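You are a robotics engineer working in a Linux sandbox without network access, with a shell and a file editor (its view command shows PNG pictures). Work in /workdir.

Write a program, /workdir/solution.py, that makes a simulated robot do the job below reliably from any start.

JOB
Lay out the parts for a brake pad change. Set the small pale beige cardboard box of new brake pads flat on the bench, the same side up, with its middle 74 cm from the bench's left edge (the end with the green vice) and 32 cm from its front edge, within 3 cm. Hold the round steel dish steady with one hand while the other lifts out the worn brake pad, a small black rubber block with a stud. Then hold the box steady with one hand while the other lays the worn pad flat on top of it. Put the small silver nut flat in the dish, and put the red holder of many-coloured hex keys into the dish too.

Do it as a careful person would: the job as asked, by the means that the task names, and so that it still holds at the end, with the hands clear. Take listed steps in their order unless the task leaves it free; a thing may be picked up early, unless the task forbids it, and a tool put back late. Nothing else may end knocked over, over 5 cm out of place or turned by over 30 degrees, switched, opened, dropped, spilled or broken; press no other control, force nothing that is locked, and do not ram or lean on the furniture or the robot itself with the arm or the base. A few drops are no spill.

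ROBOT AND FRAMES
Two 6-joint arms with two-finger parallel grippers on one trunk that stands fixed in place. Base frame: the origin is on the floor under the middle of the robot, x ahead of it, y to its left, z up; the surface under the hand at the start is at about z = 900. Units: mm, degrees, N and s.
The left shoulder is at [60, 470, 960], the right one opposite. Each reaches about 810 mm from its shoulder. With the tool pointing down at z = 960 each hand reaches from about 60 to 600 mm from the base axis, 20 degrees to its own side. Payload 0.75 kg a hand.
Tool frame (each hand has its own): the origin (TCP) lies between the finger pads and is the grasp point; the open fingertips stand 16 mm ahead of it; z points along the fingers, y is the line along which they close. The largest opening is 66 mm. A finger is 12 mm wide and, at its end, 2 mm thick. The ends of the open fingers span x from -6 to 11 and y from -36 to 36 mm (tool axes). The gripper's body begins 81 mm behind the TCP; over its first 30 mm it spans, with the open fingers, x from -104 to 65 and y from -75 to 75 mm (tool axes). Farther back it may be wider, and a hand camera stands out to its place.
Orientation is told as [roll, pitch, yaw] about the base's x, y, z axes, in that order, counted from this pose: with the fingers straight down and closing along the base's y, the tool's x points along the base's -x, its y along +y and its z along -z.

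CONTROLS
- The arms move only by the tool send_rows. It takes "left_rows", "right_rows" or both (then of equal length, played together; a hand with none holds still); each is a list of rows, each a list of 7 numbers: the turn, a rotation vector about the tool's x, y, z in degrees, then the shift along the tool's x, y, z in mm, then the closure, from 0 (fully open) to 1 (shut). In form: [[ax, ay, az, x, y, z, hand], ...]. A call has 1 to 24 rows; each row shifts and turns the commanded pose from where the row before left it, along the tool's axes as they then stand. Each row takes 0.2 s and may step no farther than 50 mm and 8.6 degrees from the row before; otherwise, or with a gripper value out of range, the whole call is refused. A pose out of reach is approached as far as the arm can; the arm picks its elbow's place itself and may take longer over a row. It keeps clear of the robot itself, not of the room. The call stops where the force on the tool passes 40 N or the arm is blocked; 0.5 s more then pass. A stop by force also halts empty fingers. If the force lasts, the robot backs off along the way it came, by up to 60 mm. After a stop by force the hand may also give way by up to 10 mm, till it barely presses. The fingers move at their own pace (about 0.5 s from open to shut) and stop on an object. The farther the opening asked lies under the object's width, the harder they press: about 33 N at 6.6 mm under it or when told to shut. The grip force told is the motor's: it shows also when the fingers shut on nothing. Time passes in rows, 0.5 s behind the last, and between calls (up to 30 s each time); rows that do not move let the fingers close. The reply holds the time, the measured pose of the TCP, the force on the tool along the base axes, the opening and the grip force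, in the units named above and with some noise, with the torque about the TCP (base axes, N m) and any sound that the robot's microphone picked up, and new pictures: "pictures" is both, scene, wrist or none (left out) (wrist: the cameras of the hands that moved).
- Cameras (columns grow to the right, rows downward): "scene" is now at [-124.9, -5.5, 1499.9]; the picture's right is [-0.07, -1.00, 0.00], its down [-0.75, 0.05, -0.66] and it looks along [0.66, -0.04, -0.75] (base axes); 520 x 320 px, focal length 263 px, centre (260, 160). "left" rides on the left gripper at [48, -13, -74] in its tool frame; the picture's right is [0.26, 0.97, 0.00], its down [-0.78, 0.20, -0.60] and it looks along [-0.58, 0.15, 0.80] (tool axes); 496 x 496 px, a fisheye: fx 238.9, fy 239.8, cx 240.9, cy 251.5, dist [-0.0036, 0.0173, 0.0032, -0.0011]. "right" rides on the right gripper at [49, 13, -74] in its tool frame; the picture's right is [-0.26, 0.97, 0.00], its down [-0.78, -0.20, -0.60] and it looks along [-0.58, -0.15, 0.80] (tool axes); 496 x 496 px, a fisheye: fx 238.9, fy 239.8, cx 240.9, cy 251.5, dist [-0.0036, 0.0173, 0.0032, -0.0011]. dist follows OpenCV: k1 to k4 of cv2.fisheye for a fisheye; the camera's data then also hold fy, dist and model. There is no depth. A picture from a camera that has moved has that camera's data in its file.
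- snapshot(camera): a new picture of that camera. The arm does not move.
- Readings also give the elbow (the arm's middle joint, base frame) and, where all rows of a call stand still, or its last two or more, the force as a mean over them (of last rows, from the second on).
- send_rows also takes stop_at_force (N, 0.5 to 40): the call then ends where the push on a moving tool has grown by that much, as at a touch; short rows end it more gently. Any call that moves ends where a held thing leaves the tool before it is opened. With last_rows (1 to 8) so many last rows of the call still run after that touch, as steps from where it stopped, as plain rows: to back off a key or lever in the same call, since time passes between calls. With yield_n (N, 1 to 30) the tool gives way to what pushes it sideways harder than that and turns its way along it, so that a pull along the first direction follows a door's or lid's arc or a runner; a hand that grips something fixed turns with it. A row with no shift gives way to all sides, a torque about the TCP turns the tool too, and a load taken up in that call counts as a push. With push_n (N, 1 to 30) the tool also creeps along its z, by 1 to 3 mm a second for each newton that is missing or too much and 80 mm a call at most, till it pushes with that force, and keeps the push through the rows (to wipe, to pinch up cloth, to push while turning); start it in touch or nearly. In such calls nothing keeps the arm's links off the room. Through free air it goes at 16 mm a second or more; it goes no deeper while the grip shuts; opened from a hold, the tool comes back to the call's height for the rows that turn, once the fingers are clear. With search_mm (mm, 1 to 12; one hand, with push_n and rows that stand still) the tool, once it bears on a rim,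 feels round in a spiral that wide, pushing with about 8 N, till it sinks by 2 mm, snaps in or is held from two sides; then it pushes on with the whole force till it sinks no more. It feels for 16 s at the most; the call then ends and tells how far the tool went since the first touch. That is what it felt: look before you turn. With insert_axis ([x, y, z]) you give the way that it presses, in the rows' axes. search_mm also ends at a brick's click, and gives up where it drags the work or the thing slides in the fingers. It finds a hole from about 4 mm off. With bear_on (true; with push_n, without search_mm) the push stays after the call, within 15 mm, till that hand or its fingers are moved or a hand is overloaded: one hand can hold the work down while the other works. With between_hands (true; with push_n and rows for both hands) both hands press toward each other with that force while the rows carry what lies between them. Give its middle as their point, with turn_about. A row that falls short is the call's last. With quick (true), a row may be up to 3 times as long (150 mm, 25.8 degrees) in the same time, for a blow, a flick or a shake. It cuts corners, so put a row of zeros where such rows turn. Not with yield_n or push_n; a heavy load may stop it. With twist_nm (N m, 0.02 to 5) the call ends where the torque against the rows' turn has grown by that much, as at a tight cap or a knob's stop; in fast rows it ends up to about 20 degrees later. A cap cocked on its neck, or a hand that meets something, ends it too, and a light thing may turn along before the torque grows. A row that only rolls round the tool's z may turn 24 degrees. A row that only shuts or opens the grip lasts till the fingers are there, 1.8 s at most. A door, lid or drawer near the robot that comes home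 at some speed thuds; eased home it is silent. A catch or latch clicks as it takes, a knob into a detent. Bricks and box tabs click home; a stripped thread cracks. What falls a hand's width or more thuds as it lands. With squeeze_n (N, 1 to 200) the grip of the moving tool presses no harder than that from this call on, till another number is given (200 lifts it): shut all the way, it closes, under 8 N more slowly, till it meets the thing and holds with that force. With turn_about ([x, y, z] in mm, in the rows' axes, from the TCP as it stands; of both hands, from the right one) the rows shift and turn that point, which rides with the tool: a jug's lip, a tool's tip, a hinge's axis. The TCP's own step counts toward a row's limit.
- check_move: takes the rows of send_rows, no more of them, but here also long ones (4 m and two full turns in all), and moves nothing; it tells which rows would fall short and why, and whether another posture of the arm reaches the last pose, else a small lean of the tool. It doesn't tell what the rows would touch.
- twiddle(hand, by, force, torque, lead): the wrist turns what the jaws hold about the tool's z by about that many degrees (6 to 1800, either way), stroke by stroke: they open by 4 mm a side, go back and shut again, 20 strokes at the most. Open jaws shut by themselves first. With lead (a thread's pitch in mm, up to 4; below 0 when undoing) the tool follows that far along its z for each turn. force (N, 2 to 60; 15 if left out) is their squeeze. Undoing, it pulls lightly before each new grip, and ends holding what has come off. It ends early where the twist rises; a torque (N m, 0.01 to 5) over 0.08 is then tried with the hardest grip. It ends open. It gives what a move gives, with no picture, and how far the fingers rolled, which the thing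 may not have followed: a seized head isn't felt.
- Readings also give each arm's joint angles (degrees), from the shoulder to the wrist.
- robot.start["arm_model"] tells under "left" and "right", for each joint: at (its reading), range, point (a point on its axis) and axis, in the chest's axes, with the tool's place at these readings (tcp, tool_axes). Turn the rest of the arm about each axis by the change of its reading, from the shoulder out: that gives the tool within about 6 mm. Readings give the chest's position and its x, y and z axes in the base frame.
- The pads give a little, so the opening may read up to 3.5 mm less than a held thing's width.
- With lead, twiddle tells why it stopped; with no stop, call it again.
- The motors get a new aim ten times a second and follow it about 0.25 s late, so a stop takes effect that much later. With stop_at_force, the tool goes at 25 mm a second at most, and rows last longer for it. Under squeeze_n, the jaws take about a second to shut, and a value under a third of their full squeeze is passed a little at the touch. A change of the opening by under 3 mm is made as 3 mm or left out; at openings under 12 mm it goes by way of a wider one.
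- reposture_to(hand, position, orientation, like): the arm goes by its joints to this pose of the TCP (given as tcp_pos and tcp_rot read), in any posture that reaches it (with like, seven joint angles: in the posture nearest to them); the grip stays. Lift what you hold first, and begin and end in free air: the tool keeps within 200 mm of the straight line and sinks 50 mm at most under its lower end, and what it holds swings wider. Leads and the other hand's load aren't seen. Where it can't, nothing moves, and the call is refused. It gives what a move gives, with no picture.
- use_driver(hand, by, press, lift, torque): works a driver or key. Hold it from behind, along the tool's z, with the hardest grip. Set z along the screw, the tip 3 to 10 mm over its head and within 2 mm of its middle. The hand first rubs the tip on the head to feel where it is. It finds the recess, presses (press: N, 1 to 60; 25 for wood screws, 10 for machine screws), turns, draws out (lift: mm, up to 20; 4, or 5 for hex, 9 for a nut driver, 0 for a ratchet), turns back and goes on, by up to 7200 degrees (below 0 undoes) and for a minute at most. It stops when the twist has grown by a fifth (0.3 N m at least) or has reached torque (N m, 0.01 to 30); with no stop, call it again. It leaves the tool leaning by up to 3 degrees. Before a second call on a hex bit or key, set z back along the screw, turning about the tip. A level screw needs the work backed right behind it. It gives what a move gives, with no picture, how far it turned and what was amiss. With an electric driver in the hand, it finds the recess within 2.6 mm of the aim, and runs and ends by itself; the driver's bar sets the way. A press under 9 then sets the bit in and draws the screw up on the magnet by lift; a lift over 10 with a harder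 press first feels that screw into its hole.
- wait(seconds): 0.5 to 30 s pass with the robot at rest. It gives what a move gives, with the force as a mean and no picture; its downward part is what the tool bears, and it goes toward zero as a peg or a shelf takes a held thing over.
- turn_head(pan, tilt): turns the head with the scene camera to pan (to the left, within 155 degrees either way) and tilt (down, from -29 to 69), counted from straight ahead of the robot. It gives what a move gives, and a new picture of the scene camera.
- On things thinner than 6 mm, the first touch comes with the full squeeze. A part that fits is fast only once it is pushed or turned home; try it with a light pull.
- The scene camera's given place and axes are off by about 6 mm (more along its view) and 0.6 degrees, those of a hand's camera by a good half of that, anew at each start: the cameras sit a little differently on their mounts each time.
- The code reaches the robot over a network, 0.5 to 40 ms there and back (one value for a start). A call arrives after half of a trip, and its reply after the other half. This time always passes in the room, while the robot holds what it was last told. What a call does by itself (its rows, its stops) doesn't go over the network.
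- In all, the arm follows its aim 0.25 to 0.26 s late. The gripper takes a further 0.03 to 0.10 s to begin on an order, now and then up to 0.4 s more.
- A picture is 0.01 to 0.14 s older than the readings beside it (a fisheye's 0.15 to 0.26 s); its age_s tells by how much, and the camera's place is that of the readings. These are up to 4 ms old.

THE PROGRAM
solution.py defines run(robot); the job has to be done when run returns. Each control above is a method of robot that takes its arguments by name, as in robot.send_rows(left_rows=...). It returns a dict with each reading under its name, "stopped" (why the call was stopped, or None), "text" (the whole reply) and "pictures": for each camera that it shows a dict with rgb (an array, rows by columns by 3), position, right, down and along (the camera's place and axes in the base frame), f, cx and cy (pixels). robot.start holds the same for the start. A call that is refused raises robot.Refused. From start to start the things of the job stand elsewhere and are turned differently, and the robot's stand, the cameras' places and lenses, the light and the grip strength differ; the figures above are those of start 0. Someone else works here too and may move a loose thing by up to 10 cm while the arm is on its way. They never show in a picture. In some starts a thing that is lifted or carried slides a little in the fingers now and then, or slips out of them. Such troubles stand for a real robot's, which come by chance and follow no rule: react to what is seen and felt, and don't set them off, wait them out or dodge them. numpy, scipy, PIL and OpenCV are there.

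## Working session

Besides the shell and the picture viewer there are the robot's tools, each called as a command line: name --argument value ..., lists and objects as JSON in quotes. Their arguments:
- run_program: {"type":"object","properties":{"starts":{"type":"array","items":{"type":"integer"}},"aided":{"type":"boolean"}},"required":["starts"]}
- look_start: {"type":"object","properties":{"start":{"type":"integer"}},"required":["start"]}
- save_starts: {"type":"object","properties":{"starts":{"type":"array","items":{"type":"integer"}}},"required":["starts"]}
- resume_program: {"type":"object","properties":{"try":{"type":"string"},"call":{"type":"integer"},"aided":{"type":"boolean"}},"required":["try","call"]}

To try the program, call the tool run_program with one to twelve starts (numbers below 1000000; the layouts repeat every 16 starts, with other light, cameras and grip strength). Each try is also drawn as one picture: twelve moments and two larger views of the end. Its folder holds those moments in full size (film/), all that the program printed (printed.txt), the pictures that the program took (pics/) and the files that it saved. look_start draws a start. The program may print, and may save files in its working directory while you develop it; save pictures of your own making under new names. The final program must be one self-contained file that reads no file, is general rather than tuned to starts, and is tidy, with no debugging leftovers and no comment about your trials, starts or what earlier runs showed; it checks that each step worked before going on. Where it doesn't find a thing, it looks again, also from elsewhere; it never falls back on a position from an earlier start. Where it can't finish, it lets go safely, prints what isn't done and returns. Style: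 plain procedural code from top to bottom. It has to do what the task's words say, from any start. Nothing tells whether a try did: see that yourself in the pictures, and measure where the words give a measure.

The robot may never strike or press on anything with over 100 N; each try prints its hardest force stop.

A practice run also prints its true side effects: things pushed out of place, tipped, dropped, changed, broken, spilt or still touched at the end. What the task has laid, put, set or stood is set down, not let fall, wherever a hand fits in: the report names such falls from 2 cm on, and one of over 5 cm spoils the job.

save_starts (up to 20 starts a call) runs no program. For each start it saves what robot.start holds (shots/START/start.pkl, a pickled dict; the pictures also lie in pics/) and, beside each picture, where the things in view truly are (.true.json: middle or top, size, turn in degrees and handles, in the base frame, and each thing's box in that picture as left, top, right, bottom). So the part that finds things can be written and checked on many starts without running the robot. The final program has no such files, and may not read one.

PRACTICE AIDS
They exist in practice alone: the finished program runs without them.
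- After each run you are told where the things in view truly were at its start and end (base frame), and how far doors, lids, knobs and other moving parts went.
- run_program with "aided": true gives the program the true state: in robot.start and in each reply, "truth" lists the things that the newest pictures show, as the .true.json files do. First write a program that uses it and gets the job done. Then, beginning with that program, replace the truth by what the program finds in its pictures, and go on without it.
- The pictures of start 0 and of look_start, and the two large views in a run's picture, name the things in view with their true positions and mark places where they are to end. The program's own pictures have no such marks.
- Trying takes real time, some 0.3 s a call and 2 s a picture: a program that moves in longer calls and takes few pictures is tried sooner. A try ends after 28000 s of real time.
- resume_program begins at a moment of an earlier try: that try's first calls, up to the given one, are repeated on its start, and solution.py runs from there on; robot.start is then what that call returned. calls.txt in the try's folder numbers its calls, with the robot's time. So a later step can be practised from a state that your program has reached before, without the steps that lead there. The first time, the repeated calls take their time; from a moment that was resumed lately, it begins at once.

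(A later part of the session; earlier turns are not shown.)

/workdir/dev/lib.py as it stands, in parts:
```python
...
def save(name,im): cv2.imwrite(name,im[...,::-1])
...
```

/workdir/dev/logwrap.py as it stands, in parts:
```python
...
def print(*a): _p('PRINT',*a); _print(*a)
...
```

run_program --starts '[200,201,202,203,204,205,206,207,208,209,210,211]'

```text
start 200: the program ran to its end; ended at 427 s after 189 calls; force stops 2, the hardest at 40 N; side effects: none; picture: runs/028_start200/film.png
truly, at the start (base frame, mm): brake pad box middle [482.0, 218.0, 916.0], turned -90.0 degrees; service bench top top [680.0, -200.0, 900.0], turned -90.0 degrees; steel parts dish middle [420.0, -120.0, 921.0], turned -90.0 degrees; worn brake block middle [430.0, -120.0, 919.0], turned -90.0 degrees; nut middle [382.0, 19.0, 904.0], turned 32.0 degrees; hex key set middle [543.0, -199.0, 914.0], turned -99.0 degrees
truly, at the end (base frame, mm): brake pad box middle [557.0, -40.0, 916.0], turned -63.0 degrees; service bench top top [680.0, -200.0, 900.0], turned -90.0 degrees; steel parts dish middle [415.0, -119.0, 921.0], turned -92.0 degrees; worn brake block middle [574.0, -55.0, 937.0], turned -106.0 degrees; nut middle [395.0, -85.0, 918.0], turned 120.0 degrees; hex key set middle [416.0, -116.0, 928.0], turned -139.0 degrees; sponge middle [350.0, -600.0, 916.0]; bolt middle [350.0, -700.0, 909.0], turned -90.0 degrees; inflator chuck middle [577.0, -485.0, 911.0], turned 90.0 degrees; small sprocket middle [580.0, 330.0, 901.0], turned -90.0 degrees; large sprocket middle [600.0, 440.0, 901.0], turned -90.0 degrees; axle nut spanner middle [573.0, -614.0, 903.0], turned -28.0 degrees; gauge zero key middle [675.0, -527.0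, 1087.0], slid to -0.0 (shut 0.0, open 2.0); inflator hose middle [655.0, -385.0, 907.0]; bearing block middle [690.0, 440.0, 928.0], turned -90.0 degrees
truly, parts that move: vice jaw slides from 0 (shut) to 70 (open) mm: 44 at the start, 44 to 44 on the way, 44 at the end; vice handle turns from 0 (shut) to 6300 (open) degrees: 3960 at the start, 3960 to 3960 on the way, 3960 at the end; cleaner start key slides from 0 (shut) to 2 (open) mm: -0 at the start, -0 to -0 on the way, -0 at the end; cleaner time dial turns from -50 (shut) to 50 (open) degrees: -50 at the start, -50 to -50 on the way, -50 at the end; inflator start key slides from 0 (shut) to 2 (open) mm: -0 at the start, -0 to -0 on the way, -0 at the end; inflator plus key slides from 0 (shut) to 2 (open) mm: -0 at the start, -0 to -0 on the way, -0 at the end; inflator minus key slides from 0 (shut) to 2 (open) mm: -0 at the start, -0 to -0 on the way, -0 at the end; gauge zero key slides from 0 (shut) to 2 (open) mm: -0 at the start, -0 to -0 on the way, -0 at the end
All parts are laid out.

start 201: the program ran to its end; ended at 382 s after 171 calls; force stops 0; side effects: none; picture: runs/028_start201/film.png
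truly, at the start (base frame, mm): brake pad box middle [411.0, 129.0, 916.0], turned -90.0 degrees; service bench top top [680.0, -100.0, 900.0], turned -90.0 degrees; steel parts dish middle [420.0, -20.0, 921.0], turned -90.0 degrees; worn brake block middle [430.0, -20.0, 919.0], turned -90.0 degrees; nut middle [337.0, 190.0, 904.0], turned -145.0 degrees; hex key set middle [501.0, -251.0, 914.0], turned 131.0 degrees
truly, at the end (base frame, mm): brake pad box middle [554.0, 56.0, 916.0], turned -81.0 degrees; service bench top top [680.0, -100.0, 900.0], turned -90.0 degrees; steel parts dish middle [421.0, -19.0, 921.0], turned -89.0 degrees; worn brake block middle [569.0, 38.0, 937.0], turned -121.0 degrees; nut middle [440.0, -55.0, 918.0], turned -164.0 degrees; hex key set middle [426.0, -18.0, 928.0], turned -170.0 degrees; sponge middle [350.0, -500.0, 916.0]; bolt middle [350.0, -600.0, 909.0], turned -90.0 degrees; inflator chuck middle [577.0, -386.0, 911.0], turned 90.0 degrees; small sprocket middle [580.0, 430.0, 901.0], turned -90.0 degrees; axle nut spanner middle [573.0, -514.0, 903.0], turned -28.0 degrees; large sprocket middle [600.0, 540.0, 901.0], turned -90.0 degrees; gauge zero key middle [675.0, -427.0, 1087.0], slid to -0.0 (shut 0.0, open 2.0); inflator hose middle [655.0, -285.0, 907.0]; bearing block middle [690.0, 540.0, 928.0], turned -90.0 degrees
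truly, parts that move: gauge zero key slides from 0 (shut) to 2 (open) mm: -0 at the start, -0 to -0 on the way, -0 at the end; vice jaw slides from 0 (shut) to 70 (open) mm: 44 at the start, 44 to 44 on the way, 44 at the end; cleaner time dial turns from -50 (shut) to 50 (open) degrees: -50 at the start, -50 to -50 on the way, -50 at the end; cleaner start key slides from 0 (shut) to 2 (open) mm: -0 at the start, -0 to -0 on the way, -0 at the end; inflator start key slides from 0 (shut) to 2 (open) mm: -0 at the start, -0 to -0 on the way, -0 at the end; inflator plus key slides from 0 (shut) to 2 (open) mm: -0 at the start, -0 to -0 on the way, -0 at the end; inflator minus key slides from 0 (shut) to 2 (open) mm: -0 at the start, -0 to -0 on the way, -0 at the end; spare drill battery release button slides from 0 (shut) to 3 (open) mm: -0 at the start, -0 to -0 on the way, -0 at the end
All parts are laid out.

start 202: the program ran to its end; ended at 399 s after 185 calls; force stops 0; side effects: none; picture: runs/028_start202/film.png
truly, at the start (base frame, mm): brake pad box middle [400.0, 173.0, 916.0], turned -90.0 degrees; service bench top top [680.0, -100.0, 900.0], turned -90.0 degrees; steel parts dish middle [420.0, -20.0, 921.0], turned -90.0 degrees; worn brake block middle [430.0, -20.0, 919.0], turned -90.0 degrees; nut middle [458.0, 145.0, 904.0], turned -141.0 degrees; hex key set middle [508.0, -210.0, 914.0], turned 99.0 degrees
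truly, at the end (base frame, mm): brake pad box middle [552.0, 59.0, 916.0], turned -75.0 degrees; service bench top top [680.0, -100.0, 900.0], turned -90.0 degrees; steel parts dish middle [421.0, -19.0, 921.0], turned -89.0 degrees; worn brake block middle [567.0, 39.0, 937.0], turned -120.0 degrees; nut middle [444.0, -56.0, 918.0], turned -179.0 degrees; hex key set middle [422.0, -16.0, 928.0], turned 15.0 degrees; sponge middle [350.0, -500.0, 916.0]; bolt middle [350.0, -600.0, 909.0], turned -90.0 degrees; inflator chuck middle [577.0, -385.0, 911.0], turned 90.0 degrees; axle nut spanner middle [573.0, -514.0, 903.0], turned -28.0 degrees; small sprocket middle [580.0, 430.0, 901.0], turned -90.0 degrees; gauge zero key middle [675.0, -427.0, 1087.0], slid to -0.0 (shut 0.0, open 2.0); large sprocket middle [600.0, 540.0, 901.0], turned -90.0 degrees; inflator hose middle [655.0, -285.0, 907.0]; bearing block middle [690.0, 540.0, 928.0], turned -90.0 degrees; chain guard plate middle [570.0, -741.0, 906.0], turned -90.0 degrees
truly, parts that move: gauge zero key slides from 0 (shut) to 2 (open) mm: -0 at the start, -0 to -0 on the way, -0 at the end; vice jaw slides from 0 (shut) to 70 (open) mm: 44 at the start, 44 to 44 on the way, 44 at the end; cleaner time dial turns from -50 (shut) to 50 (open) degrees: -50 at the start, -50 to -50 on the way, -50 at the end; cleaner start key slides from 0 (shut) to 2 (open) mm: -0 at the start, -0 to -0 on the way, -0 at the end; inflator plus key slides from 0 (shut) to 2 (open) mm: -0 at the start, -0 to -0 on the way, -0 at the end; inflator start key slides from 0 (shut) to 2 (open) mm: -0 at the start, -0 to -0 on the way, -0 at the end; inflator minus key slides from 0 (shut) to 2 (open) mm: -0 at the start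, -0 to -0 on the way, -0 at the end; spare drill battery release button slides from 0 (shut) to 3 (open) mm: -0 at the start, -0 to -0 on the way, -0 at the end
All parts are laid out.

start 203: the program ran to its end; ended at 458 s after 203 calls; force stops 0; side effects: none; picture: runs/028_start203/film.png
truly, at the start (base frame, mm): brake pad box middle [486.0, 216.0, 916.0], turned -90.0 degrees; service bench top top [680.0, -100.0, 900.0], turned -90.0 degrees; steel parts dish middle [420.0, -20.0, 921.0], turned -90.0 degrees; worn brake block middle [430.0, -20.0, 919.0], turned -90.0 degrees; nut middle [340.0, 190.0, 904.0], turned 171.0 degrees; hex key set middle [510.0, -130.0, 914.0], turned 0.0 degrees; large sprocket middle [600.0, 540.0, 901.0], turned -90.0 degrees
truly, at the end (base frame, mm): brake pad box middle [556.0, 50.0, 916.0], turned -80.0 degrees; service bench top top [680.0, -100.0, 900.0], turned -90.0 degrees; steel parts dish middle [419.0, -20.0, 921.0], turned -91.0 degrees; worn brake block middle [570.0, 36.0, 937.0], turned -115.0 degrees; nut middle [442.0, -59.0, 918.0], turned 157.0 degrees; hex key set middle [423.0, -17.0, 928.0], turned 5.0 degrees; sponge middle [350.0, -500.0, 916.0]; bolt middle [350.0, -600.0, 909.0], turned -90.0 degrees; inflator chuck middle [577.0, -385.0, 911.0], turned 90.0 degrees; small sprocket middle [580.0, 430.0, 901.0], turned -90.0 degrees; axle nut spanner middle [573.0, -514.0, 903.0], turned -28.0 degrees; large sprocket middle [600.0, 540.0, 901.0], turned -90.0 degrees; gauge zero key middle [675.0, -427.0, 1087.0], slid to -0.0 (shut 0.0, open 2.0); inflator hose middle [655.0, -285.0, 907.0]; bearing block middle [690.0, 540.0, 928.0], turned -90.0 degrees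; chain guard plate middle [570.0, -741.0, 906.0], turned -90.0 degrees
truly, parts that move: gauge zero key slides from 0 (shut) to 2 (open) mm: -0 at the start, -0 to -0 on the way, -0 at the end; vice jaw slides from 0 (shut) to 70 (open) mm: 44 at the start, 44 to 44 on the way, 44 at the end; vice handle turns from 0 (shut) to 6300 (open) degrees: 3960 at the start, 3960 to 3960 on the way, 3960 at the end; cleaner time dial turns from -50 (shut) to 50 (open) degrees: -50 at the start, -50 to -50 on the way, -50 at the end; cleaner lid turns from 0 (shut) to 100 (open) degrees: -0 at the start, -0 to -0 on the way, -0 at the end; cleaner start key slides from 0 (shut) to 2 (open) mm: -0 at the start, -0 to -0 on the way, -0 at the end; inflator start key slides from 0 (shut) to 2 (open) mm: -0 at the start, -0 to -0 on the way, -0 at the end; inflator plus key slides from 0 (shut) to 2 (open) mm: -0 at the start, -0 to -0 on the way, -0 at the end
All parts are laid out.

start 204: the program ran to its end; ended at 365 s after 165 calls; force stops 0; side effects: none; picture: runs/028_start204/film.png
truly, at the start (base frame, mm): brake pad box middle [424.0, 170.0, 916.0], turned -90.0 degrees; service bench top top [680.0, -100.0, 900.0], turned -90.0 degrees; steel parts dish middle [420.0, -20.0, 921.0], turned -90.0 degrees; worn brake block middle [430.0, -20.0, 919.0], turned -90.0 degrees; nut middle [487.0, 228.0, 904.0], turned 117.0 degrees; hex key set middle [502.0, -175.0, 914.0], turned -116.0 degrees; sponge middle [350.0, -500.0, 916.0]
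truly, at the end (base frame, mm): brake pad box middle [553.0, 55.0, 916.0], turned -81.0 degrees; service bench top top [680.0, -100.0, 900.0], turned -90.0 degrees; steel parts dish middle [425.0, -19.0, 921.0], turned -87.0 degrees; worn brake block middle [568.0, 40.0, 937.0], turned -115.0 degrees; nut middle [445.0, -55.0, 918.0], turned 86.0 degrees; hex key set middle [427.0, -19.0, 928.0], turned -169.0 degrees; sponge middle [350.0, -500.0, 916.0]; bolt middle [350.0, -600.0, 909.0], turned -90.0 degrees; inflator chuck middle [577.0, -386.0, 911.0], turned 90.0 degrees; small sprocket middle [580.0, 430.0, 901.0], turned -90.0 degrees; axle nut spanner middle [573.0, -514.0, 903.0], turned -28.0 degrees; gauge zero key middle [675.0, -427.0, 1087.0], slid to -0.0 (shut 0.0, open 2.0); large sprocket middle [600.0, 540.0, 901.0], turned -90.0 degrees; inflator hose middle [655.0, -285.0, 907.0]; bearing block middle [690.0, 540.0, 928.0], turned -90.0 degrees
truly, parts that move: gauge zero key slides from 0 (shut) to 2 (open) mm: -0 at the start, -0 to -0 on the way, -0 at the end; vice jaw slides from 0 (shut) to 70 (open) mm: 44 at the start, 44 to 44 on the way, 44 at the end; cleaner time dial turns from -50 (shut) to 50 (open) degrees: -50 at the start, -50 to -50 on the way, -50 at the end; cleaner start key slides from 0 (shut) to 2 (open) mm: -0 at the start, -0 to -0 on the way, -0 at the end; inflator start key slides from 0 (shut) to 2 (open) mm: -0 at the start, -0 to -0 on the way, -0 at the end; inflator plus key slides from 0 (shut) to 2 (open) mm: -0 at the start, -0 to -0 on the way, -0 at the end; inflator minus key slides from 0 (shut) to 2 (open) mm: -0 at the start, -0 to -0 on the way, -0 at the end; spare drill battery release button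 slides from 0 (shut) to 3 (open) mm: -0 at the start, -0 to -0 on the way, -0 at the end
All parts are laid out.

start 205: the program ran to its end; ended at 353 s after 156 calls; force stops 0; side effects: none; picture: runs/028_start205/film.png
truly, at the start (base frame, mm): brake pad box middle [432.0, 218.0, 916.0], turned -90.0 degrees; service bench top top [680.0, -100.0, 900.0], turned -90.0 degrees; steel parts dish middle [420.0, -20.0, 921.0], turned -90.0 degrees; worn brake block middle [430.0, -20.0, 919.0], turned -90.0 degrees; nut middle [394.0, 80.0, 904.0], turned -114.0 degrees; hex key set middle [510.0, -130.0, 914.0], turned 0.0 degrees
truly, at the end (base frame, mm): brake pad box middle [554.0, 56.0, 916.0], turned -82.0 degrees; service bench top top [680.0, -100.0, 900.0], turned -90.0 degrees; steel parts dish middle [420.0, -20.0, 921.0], turned -90.0 degrees; worn brake block middle [566.0, 38.0, 937.0], turned -120.0 degrees; nut middle [440.0, -56.0, 918.0], turned -121.0 degrees; hex key set middle [421.0, -18.0, 928.0], turned 1.0 degrees; sponge middle [350.0, -500.0, 916.0]; bolt middle [350.0, -600.0, 909.0], turned -90.0 degrees; inflator chuck middle [577.0, -385.0, 911.0], turned 90.0 degrees; small sprocket middle [580.0, 430.0, 901.0], turned -90.0 degrees; axle nut spanner middle [573.0, -514.0, 903.0], turned -28.0 degrees; gauge zero key middle [675.0, -427.0, 1087.0], slid to -0.0 (shut 0.0, open 2.0); large sprocket middle [600.0, 540.0, 901.0], turned -90.0 degrees; inflator hose middle [655.0, -285.0, 907.0]; bearing block middle [690.0, 540.0, 928.0], turned -90.0 degrees; chain guard plate middle [570.0, -741.0, 906.0], turned -90.0 degrees
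truly, parts that move: gauge zero key slides from 0 (shut) to 2 (open) mm: -0 at the start, -0 to -0 on the way, -0 at the end; vice jaw slides from 0 (shut) to 70 (open) mm: 44 at the start, 44 to 44 on the way, 44 at the end; vice handle turns from 0 (shut) to 6300 (open) degrees: 3960 at the start, 3960 to 3960 on the way, 3960 at the end; cleaner start key slides from 0 (shut) to 2 (open) mm: -0 at the start, -0 to -0 on the way, -0 at the end; cleaner time dial turns from -50 (shut) to 50 (open) degrees: -50 at the start, -50 to -50 on the way, -50 at the end; cleaner lid turns from 0 (shut) to 100 (open) degrees: -0 at the start, -0 to -0 on the way, -0 at the end; inflator start key slides from 0 (shut) to 2 (open) mm: -0 at the start, -0 to -0 on the way, -0 at the end; inflator plus key slides from 0 (shut) to 2 (open) mm: -0 at the start, -0 to -0 on the way, -0 at the end
All parts are laid out.

start 206: the program ran to its end; ended at 358 s after 165 calls; force stops 0; side effects: none; picture: runs/028_start206/film.png
truly, at the start (base frame, mm): brake pad box middle [480.0, 192.0, 916.0], turned -90.0 degrees; service bench top top [680.0, -50.0, 900.0], turned -90.0 degrees; steel parts dish middle [420.0, 30.0, 921.0], turned -90.0 degrees; worn brake block middle [430.0, 30.0, 919.0], turned -90.0 degrees; nut middle [429.0, 144.0, 904.0], turned -39.0 degrees; hex key set middle [510.0, -80.0, 914.0], turned 0.0 degrees; sponge middle [350.0, -450.0, 916.0]
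truly, at the end (base frame, mm): brake pad box middle [555.0, 106.0, 916.0], turned -90.0 degrees; service bench top top [680.0, -50.0, 900.0], turned -90.0 degrees; steel parts dish middle [421.0, 30.0, 921.0], turned -90.0 degrees; worn brake block middle [565.0, 76.0, 937.0], turned -125.0 degrees; nut middle [442.0, -8.0, 918.0], turned -44.0 degrees; hex key set middle [421.0, 29.0, 928.0], turned 60.0 degrees; sponge middle [350.0, -450.0, 916.0]; bolt middle [350.0, -550.0, 909.0], turned -90.0 degrees; axle nut spanner middle [573.0, -464.0, 903.0], turned -28.0 degrees; small sprocket middle [580.0, 480.0, 901.0], turned -90.0 degrees; inflator chuck middle [577.0, -335.0, 911.0], turned 90.0 degrees; gauge zero key middle [675.0, -377.0, 1087.0], slid to -0.0 (shut 0.0, open 2.0); large sprocket middle [600.0, 590.0, 901.0], turned -90.0 degrees; chain guard plate middle [570.0, -691.0, 906.0], turned -90.0 degrees; inflator hose middle [655.0, -235.0, 907.0]
truly, parts that move: gauge zero key slides from 0 (shut) to 2 (open) mm: -0 at the start, -0 to -0 on the way, -0 at the end; vice jaw slides from 0 (shut) to 70 (open) mm: 44 at the start, 44 to 44 on the way, 44 at the end; cleaner time dial turns from -50 (shut) to 50 (open) degrees: -50 at the start, -50 to -50 on the way, -50 at the end; cleaner start key slides from 0 (shut) to 2 (open) mm: -0 at the start, -0 to -0 on the way, -0 at the end; inflator start key slides from 0 (shut) to 2 (open) mm: -0 at the start, -0 to -0 on the way, -0 at the end; inflator plus key slides from 0 (shut) to 2 (open) mm: -0 at the start, -0 to -0 on the way, -0 at the end; inflator minus key slides from 0 (shut) to 2 (open) mm: -0 at the start, -0 to -0 on the way, -0 at the end; spare drill battery release button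 slides from 0 (shut) to 3 (open) mm: -0 at the start, -0 to -0 on the way, -0 at the end
All parts are laid out.

start 207: the program ran to its end; ended at 380 s after 168 calls; force stops 0; side effects: none; picture: runs/028_start207/film.png
truly, at the start (base frame, mm): brake pad box middle [380.0, 213.0, 916.0], turned -90.0 degrees; service bench top top [680.0, -100.0, 900.0], turned -90.0 degrees; steel parts dish middle [420.0, -20.0, 921.0], turned -90.0 degrees; worn brake block middle [430.0, -20.0, 919.0], turned -90.0 degrees; nut middle [512.0, 148.0, 904.0], turned 107.0 degrees; hex key set middle [510.0, -130.0, 914.0], turned 0.0 degrees; sponge middle [350.0, -500.0, 916.0]
truly, at the end (base frame, mm): brake pad box middle [551.0, 55.0, 916.0], turned -74.0 degrees; service bench top top [680.0, -100.0, 900.0], turned -90.0 degrees; steel parts dish middle [420.0, -19.0, 921.0], turned -89.0 degrees; worn brake block middle [565.0, 36.0, 937.0], turned -120.0 degrees; nut middle [439.0, -53.0, 918.0], turned 88.0 degrees; hex key set middle [425.0, -19.0, 928.0], turned 9.0 degrees; sponge middle [350.0, -500.0, 916.0]; bolt middle [350.0, -600.0, 909.0], turned -90.0 degrees; inflator chuck middle [577.0, -385.0, 911.0], turned 90.0 degrees; small sprocket middle [580.0, 430.0, 901.0], turned -90.0 degrees; axle nut spanner middle [573.0, -514.0, 903.0], turned -28.0 degrees; gauge zero key middle [675.0, -427.0, 1087.0], slid to -0.0 (shut 0.0, open 2.0); large sprocket middle [600.0, 540.0, 901.0], turned -90.0 degrees; inflator hose middle [655.0, -285.0, 907.0]; bearing block middle [690.0, 540.0, 928.0], turned -90.0 degrees; chain guard plate middle [570.0, -741.0, 906.0], turned -90.0 degrees
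truly, parts that move: gauge zero key slides from 0 (shut) to 2 (open) mm: -0 at the start, -0 to -0 on the way, -0 at the end; vice jaw slides from 0 (shut) to 70 (open) mm: 44 at the start, 44 to 44 on the way, 44 at the end; cleaner time dial turns from -50 (shut) to 50 (open) degrees: -50 at the start, -50 to -50 on the way, -50 at the end; cleaner start key slides from 0 (shut) to 2 (open) mm: -0 at the start, -0 to -0 on the way, -0 at the end; inflator start key slides from 0 (shut) to 2 (open) mm: -0 at the start, -0 to -0 on the way, -0 at the end; inflator plus key slides from 0 (shut) to 2 (open) mm: -0 at the start, -0 to -0 on the way, -0 at the end; inflator minus key slides from 0 (shut) to 2 (open) mm: -0 at the start, -0 to -0 on the way, -0 at the end; spare drill battery release button slides from 0 (shut) to 3 (open) mm: -0 at the start, -0 to -0 on the way, -0 at the end
All parts are laid out.

start 208: the program ran to its end; ended at 425 s after 198 calls; force stops 0; side effects: none; picture: runs/028_start208/film.png
truly, at the start (base frame, mm): brake pad box middle [390.0, 223.0, 916.0], turned -90.0 degrees; service bench top top [680.0, -100.0, 900.0], turned -90.0 degrees; steel parts dish middle [420.0, -20.0, 921.0], turned -90.0 degrees; worn brake block middle [430.0, -20.0, 919.0], turned -90.0 degrees; nut middle [504.0, 166.0, 904.0], turned 13.0 degrees; hex key set middle [502.0, -220.0, 914.0], turned 78.0 degrees
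truly, at the end (base frame, mm): brake pad box middle [558.0, 65.0, 916.0], turned -90.0 degrees; service bench top top [680.0, -100.0, 900.0], turned -90.0 degrees; steel parts dish middle [416.0, -19.0, 921.0], turned -93.0 degrees; worn brake block middle [566.0, 44.0, 937.0], turned -125.0 degrees; nut middle [437.0, -58.0, 918.0], turned -1.0 degrees; hex key set middle [411.0, -20.0, 928.0], turned 9.0 degrees; sponge middle [350.0, -500.0, 916.0]; bolt middle [350.0, -600.0, 909.0], turned -90.0 degrees; inflator chuck middle [577.0, -385.0, 911.0], turned 90.0 degrees; axle nut spanner middle [573.0, -514.0, 903.0], turned -28.0 degrees; small sprocket middle [580.0, 430.0, 901.0], turned -90.0 degrees; gauge zero key middle [675.0, -427.0, 1087.0], slid to -0.0 (shut 0.0, open 2.0); large sprocket middle [600.0, 540.0, 901.0], turned -90.0 degrees; inflator hose middle [655.0, -285.0, 907.0]; bearing block middle [690.0, 540.0, 928.0], turned -90.0 degrees; chain guard plate middle [570.0, -741.0, 906.0], turned -90.0 degrees
truly, parts that move: gauge zero key slides from 0 (shut) to 2 (open) mm: -0 at the start, -0 to -0 on the way, -0 at the end; vice jaw slides from 0 (shut) to 70 (open) mm: 44 at the start, 44 to 44 on the way, 44 at the end; vice handle turns from 0 (shut) to 6300 (open) degrees: 3960 at the start, 3960 to 3960 on the way, 3960 at the end; cleaner time dial turns from -50 (shut) to 50 (open) degrees: -50 at the start, -50 to -50 on the way, -50 at the end; cleaner lid turns from 0 (shut) to 100 (open) degrees: -0 at the start, -0 to -0 on the way, -0 at the end; cleaner start key slides from 0 (shut) to 2 (open) mm: -0 at the start, -0 to -0 on the way, -0 at the end; inflator start key slides from 0 (shut) to 2 (open) mm: -0 at the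 start, -0 to -0 on the way, -0 at the end; inflator minus key slides from 0 (shut) to 2 (open) mm: -0 at the start, -0 to -0 on the way, -0 at the end
All parts are laid out.

start 209: the program ran to its end; ended at 364 s after 166 calls; force stops 0; side effects: none; picture: runs/028_start209/film.png
truly, at the start (base frame, mm): brake pad box middle [407.0, 255.0, 916.0], turned -90.0 degrees; service bench top top [680.0, -100.0, 900.0], turned -90.0 degrees; steel parts dish middle [420.0, -20.0, 921.0], turned -90.0 degrees; worn brake block middle [430.0, -20.0, 919.0], turned -90.0 degrees; nut middle [279.0, 145.0, 904.0], turned 128.0 degrees; hex key set middle [496.0, -186.0, 914.0], turned 106.0 degrees
truly, at the end (base frame, mm): brake pad box middle [559.0, 58.0, 916.0], turned -80.0 degrees; service bench top top [680.0, -100.0, 900.0], turned -90.0 degrees; steel parts dish middle [419.0, -19.0, 921.0], turned -91.0 degrees; worn brake block middle [571.0, 37.0, 937.0], turned -121.0 degrees; nut middle [442.0, -57.0, 918.0], turned 118.0 degrees; hex key set middle [413.0, -19.0, 928.0], turned 9.0 degrees; sponge middle [350.0, -500.0, 916.0]; bolt middle [350.0, -600.0, 909.0], turned -90.0 degrees; inflator chuck middle [577.0, -385.0, 911.0], turned 90.0 degrees; small sprocket middle [580.0, 430.0, 901.0], turned -90.0 degrees; axle nut spanner middle [573.0, -514.0, 903.0], turned -28.0 degrees; gauge zero key middle [675.0, -427.0, 1087.0], slid to -0.0 (shut 0.0, open 2.0); large sprocket middle [600.0, 540.0, 901.0], turned -90.0 degrees; inflator hose middle [655.0, -285.0, 907.0]; bearing block middle [690.0, 540.0, 928.0], turned -90.0 degrees
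truly, parts that move: gauge zero key slides from 0 (shut) to 2 (open) mm: -0 at the start, -0 to -0 on the way, -0 at the end; vice jaw slides from 0 (shut) to 70 (open) mm: 44 at the start, 44 to 44 on the way, 44 at the end; cleaner time dial turns from -50 (shut) to 50 (open) degrees: -50 at the start, -50 to -50 on the way, -50 at the end; cleaner start key slides from 0 (shut) to 2 (open) mm: -0 at the start, -0 to -0 on the way, -0 at the end; inflator start key slides from 0 (shut) to 2 (open) mm: -0 at the start, -0 to -0 on the way, -0 at the end; inflator plus key slides from 0 (shut) to 2 (open) mm: -0 at the start, -0 to -0 on the way, -0 at the end; inflator minus key slides from 0 (shut) to 2 (open) mm: -0 at the start, -0 to -0 on the way, -0 at the end; spare drill battery release button slides from 0 (shut) to 3 (open) mm: -0 at the start, -0 to -0 on the way, -0 at the end
All parts are laid out.

start 210: the program ran to its end; ended at 396 s after 180 calls; force stops 0; side effects: none; picture: runs/028_start210/film.png
truly, at the start (base frame, mm): brake pad box middle [416.0, 183.0, 916.0], turned -90.0 degrees; service bench top top [680.0, -100.0, 900.0], turned -90.0 degrees; steel parts dish middle [420.0, -20.0, 921.0], turned -90.0 degrees; worn brake block middle [430.0, -20.0, 919.0], turned -90.0 degrees; nut middle [318.0, 112.0, 904.0], turned -26.0 degrees; hex key set middle [502.0, -174.0, 914.0], turned 36.0 degrees
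truly, at the end (base frame, mm): brake pad box middle [554.0, 54.0, 916.0], turned -79.0 degrees; service bench top top [680.0, -100.0, 900.0], turned -90.0 degrees; steel parts dish middle [419.0, -19.0, 921.0], turned -91.0 degrees; worn brake block middle [566.0, 33.0, 937.0], turned -121.0 degrees; nut middle [440.0, -56.0, 918.0], turned 2.0 degrees; hex key set middle [418.0, -18.0, 928.0], turned 9.0 degrees; sponge middle [350.0, -500.0, 916.0]; bolt middle [350.0, -600.0, 909.0], turned -90.0 degrees; inflator chuck middle [577.0, -385.0, 911.0], turned 90.0 degrees; small sprocket middle [580.0, 430.0, 901.0], turned -90.0 degrees; axle nut spanner middle [573.0, -514.0, 903.0], turned -28.0 degrees; gauge zero key middle [675.0, -427.0, 1087.0], slid to -0.0 (shut 0.0, open 2.0); large sprocket middle [600.0, 540.0, 901.0], turned -90.0 degrees; inflator hose middle [655.0, -285.0, 907.0]; bearing block middle [690.0, 540.0, 928.0], turned -90.0 degrees; chain guard plate middle [570.0, -741.0, 906.0], turned -90.0 degrees
truly, parts that move: gauge zero key slides from 0 (shut) to 2 (open) mm: -0 at the start, -0 to -0 on the way, -0 at the end; vice jaw slides from 0 (shut) to 70 (open) mm: 44 at the start, 44 to 44 on the way, 44 at the end; cleaner time dial turns from -50 (shut) to 50 (open) degrees: -50 at the start, -50 to -50 on the way, -50 at the end; cleaner start key slides from 0 (shut) to 2 (open) mm: -0 at the start, -0 to -0 on the way, -0 at the end; inflator start key slides from 0 (shut) to 2 (open) mm: -0 at the start, -0 to -0 on the way, -0 at the end; inflator plus key slides from 0 (shut) to 2 (open) mm: -0 at the start, -0 to -0 on the way, -0 at the end; inflator minus key slides from 0 (shut) to 2 (open) mm: -0 at the start, -0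 to -0 on the way, -0 at the end; cleaner lid turns from 0 (shut) to 100 (open) degrees: -0 at the start, -0 to -0 on the way, -0 at the end
All parts are laid out.

start 211: the program ran to its end; ended at 393 s after 171 calls; force stops 0; side effects: none; picture: runs/028_start211/film.png
truly, at the start (base frame, mm): brake pad box middle [433.0, 306.0, 916.0], turned -90.0 degrees; service bench top top [680.0, -100.0, 900.0], turned -90.0 degrees; steel parts dish middle [420.0, -20.0, 921.0], turned -90.0 degrees; worn brake block middle [430.0, -20.0, 919.0], turned -90.0 degrees; nut middle [294.0, 96.0, 904.0], turned 53.0 degrees; hex key set middle [510.0, -130.0, 914.0], turned 0.0 degrees
truly, at the end (base frame, mm): brake pad box middle [561.0, 50.0, 916.0], turned -80.0 degrees; service bench top top [680.0, -100.0, 900.0], turned -90.0 degrees; steel parts dish middle [421.0, -18.0, 921.0], turned -89.0 degrees; worn brake block middle [573.0, 36.0, 937.0], turned -110.0 degrees; nut middle [442.0, -54.0, 918.0], turned 60.0 degrees; hex key set middle [417.0, -17.0, 928.0], turned 0.0 degrees; sponge middle [350.0, -500.0, 916.0]; bolt middle [350.0, -600.0, 909.0], turned -90.0 degrees; inflator chuck middle [577.0, -386.0, 911.0], turned 90.0 degrees; axle nut spanner middle [573.0, -514.0, 903.0], turned -28.0 degrees; small sprocket middle [580.0, 430.0, 901.0], turned -90.0 degrees; gauge zero key middle [675.0, -427.0, 1087.0], slid to -0.0 (shut 0.0, open 2.0); large sprocket middle [600.0, 540.0, 901.0], turned -90.0 degrees; inflator hose middle [655.0, -285.0, 907.0]; bearing block middle [690.0, 540.0, 928.0], turned -90.0 degrees; chain guard plate middle [570.0, -741.0, 906.0], turned -90.0 degrees
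truly, parts that move: gauge zero key slides from 0 (shut) to 2 (open) mm: -0 at the start, -0 to -0 on the way, -0 at the end; vice jaw slides from 0 (shut) to 70 (open) mm: 44 at the start, 44 to 44 on the way, 44 at the end; cleaner start key slides from 0 (shut) to 2 (open) mm: -0 at the start, -0 to -0 on the way, -0 at the end; cleaner time dial turns from -50 (shut) to 50 (open) degrees: -50 at the start, -50 to -50 on the way, -50 at the end; cleaner lid turns from 0 (shut) to 100 (open) degrees: -0 at the start, -0 to -0 on the way, -0 at the end; inflator start key slides from 0 (shut) to 2 (open) mm: -0 at the start, -0 to -0 on the way, -0 at the end; inflator plus key slides from 0 (shut) to 2 (open) mm: -0 at the start, -0 to -0 on the way, -0 at the end; inflator minus key slides from 0 (shut) to 2 (open) mm: -0 at the start, -0 to -0 on the way, -0 at the end
All parts are laid out.
```

```bash
cd /workdir; cat dev/parts/*.py | cmp - solution.py && echo "solution.py = clean build"; cp solution.py dev/final_v22.py; ls runs | grep 028; ls runs/028_start200; for d in runs/028_start2*; do echo "$d: $(cat $d/printed.txt | tr '\n' '|')"; done
python3 - <<'E'
import math
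# start, bench top middle y, box xy, box yaw, pad xy, dish xy, nut xy, keys xy
R=[(200,-200,(557,-40),-63,(574,-55),(415,-119),(395,-85),(416,-116)),
(201,-100,(554,56),-81,(569,38),(421,-19),(440,-55),(426,-18)),
(202,-100,(552,59),-75,(567,39),(421,-19),(444,-56),(422,-16)),
(203,-100,(556,50),-80,(570,36),(419,-20),(442,-59),(423,-17)),
(204,-100,(553,55),-81,(568,40),(425,-19),(445,-55),(427,-19)),
(205,-100,(554,56),-82,(566,38),(420,-20),(440,-56),(421,-18)),
(206,-50,(555,106),-90,(565,76),(421,30),(442,-8),(421,29)),
(207,-100,(551,55),-74,(565,36),(420,-19),(439,-53),(425,-19)),
(208,-100,(558,65),-90,(566,44),(416,-19),(437,-58),(411,-20)),
(209,-100,(559,58),-80,(571,37),(419,-19),(442,-57),(413,-19)),
(210,-100,(554,54),-79,(566,33),(419,-19),(440,-56),(418,-18)),
(211,-100,(561,50),-80,(573,36),(421,-18),(442,-54),(417,-17))]
for s,by,b,yaw,p,d,n,k in R:
    left=by+900-b[1]; front=b[0]-250
    c,si=math.cos(math.radians(yaw)),math.sin(math.radians(yaw)); dx,dy=p[0]-b[0],p[1]-b[1]
    print(s,'from left',left,'from front',front,'off %.0f'%math.hypot(left-740,front-320),'| pad along %.0f across %.0f'%(dx*c+dy*si,-dx*si+dy*c),'| nut r %.0f keys r %.0f'%(math.dist(n,d),math.dist(k,d)))
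E
```

```text
solution.py = clean build
028_start200
028_start201
028_start202
028_start203
028_start204
028_start205
028_start206
028_start207
028_start208
028_start209
028_start210
028_start211
calls.txt
film
film.png
pics
printed.txt
solution.py
runs/028_start200: All parts are laid out.|
runs/028_start201: All parts are laid out.|
runs/028_start202: All parts are laid out.|
runs/028_start203: All parts are laid out.|
runs/028_start204: All parts are laid out.|
runs/028_start205: All parts are laid out.|
runs/028_start206: All parts are laid out.|
runs/028_start207: All parts are laid out.|
runs/028_start208: All parts are laid out.|
runs/028_start209: All parts are laid out.|
runs/028_start210: All parts are laid out.|
runs/028_start211: All parts are laid out.|
200 from left 740 from front 307 off 13 | pad along 21 across 8 | nut r 39 keys r 3
201 from left 744 from front 304 off 16 | pad along 20 across 12 | nut r 41 keys r 5
202 from left 741 from front 302 off 18 | pad along 23 across 9 | nut r 44 keys r 3
203 from left 750 from front 306 off 17 | pad along 16 across 11 | nut r 45 keys r 5
204 from left 745 from front 303 off 18 | pad along 17 across 12 | nut r 41 keys r 2
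205 from left 744 from front 304 off 16 | pad along 19 across 9 | nut r 41 keys r 2
206 from left 744 from front 305 off 16 | pad along 30 across 10 | nut r 43 keys r 1
207 from left 745 from front 301 off 20 | pad along 22 across 8 | nut r 39 keys r 5
208 from left 735 from front 308 off 13 | pad along 21 across 8 | nut r 44 keys r 5
209 from left 742 from front 309 off 11 | pad along 23 across 8 | nut r 44 keys r 6
210 from left 746 from front 304 off 17 | pad along 23 across 8 | nut r 43 keys r 1
211 from left 750 from front 311 off 13 | pad along 16 across 9 | nut r 42 keys r 4
```

View /workdir/runs/028_start200/film.png

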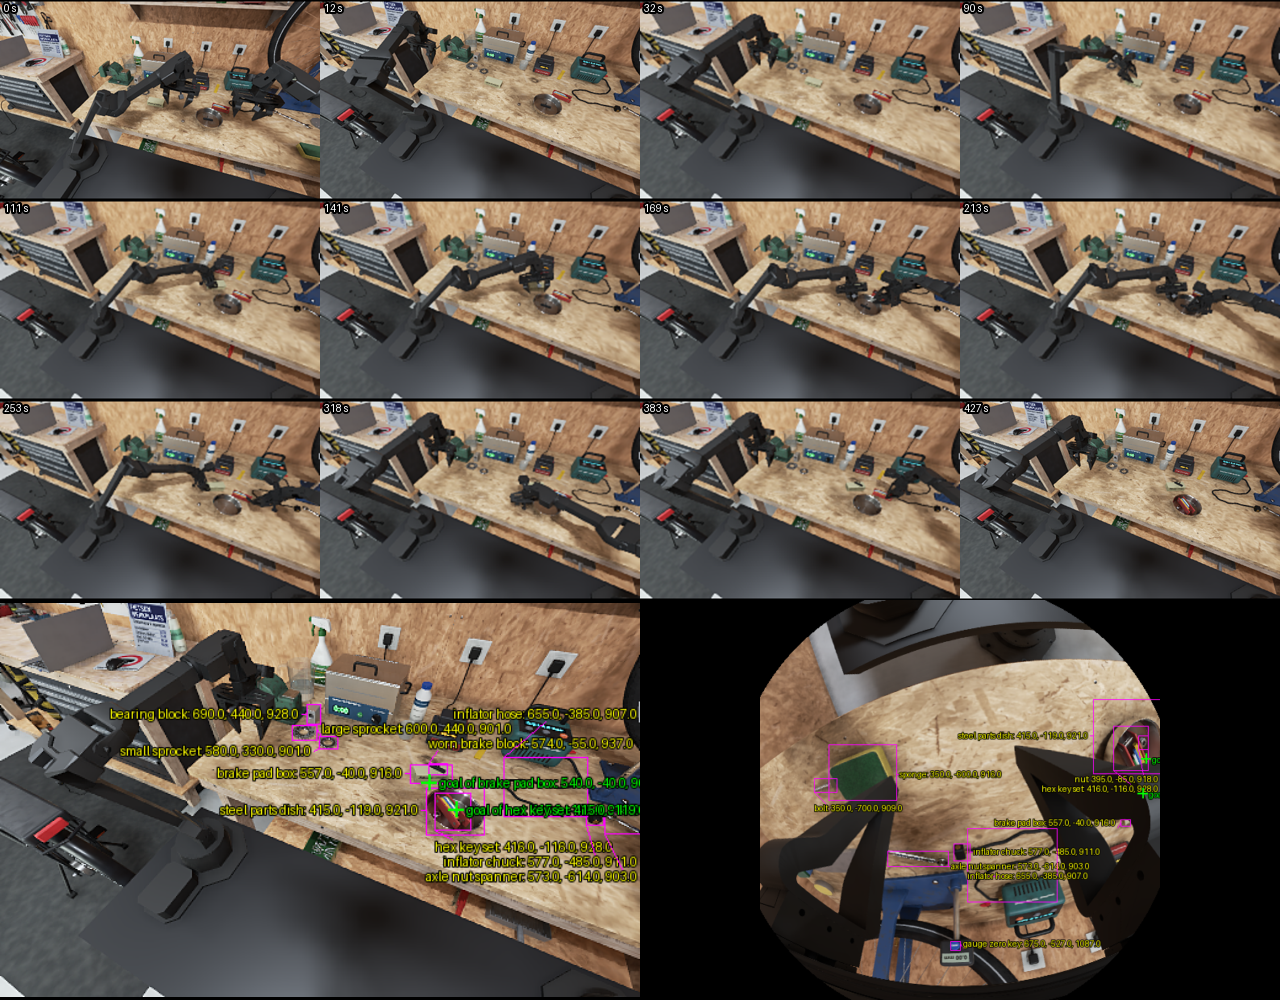

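```bash
cd /workdir; python3 - <<'E'
import glob
from PIL import Image, ImageDraw
S=420
M=Image.new('RGB',(4*S,3*S))
for i,s in enumerate(range(200,212)):
    f=sorted(glob.glob(f'runs/028_start{s}/pics/*left*.png')+glob.glob(f'runs/028_start{s}/pics/*left*.jpg'))[-1]
    im=Image.open(f).convert('RGB').crop((100,60,400,360)).resize((S,S),Image.LANCZOS)
    ImageDraw.Draw(im).text((5,5),f'{s} {f.split("/")[-1]}',fill=(255,255,0))
    M.paste(im,(i%4*S,i//4*S))
M.save('dev/ends_028.png')
E
grep -n -i "stop" runs/028_start200/calls.txt | cut -c1-260 | head; head -3 runs/028_start200/calls.txt | cut -c1-200
```

```text
1 5.1 s send_rows
2 8.9 s send_rows
3 10.2 s turn_head
```

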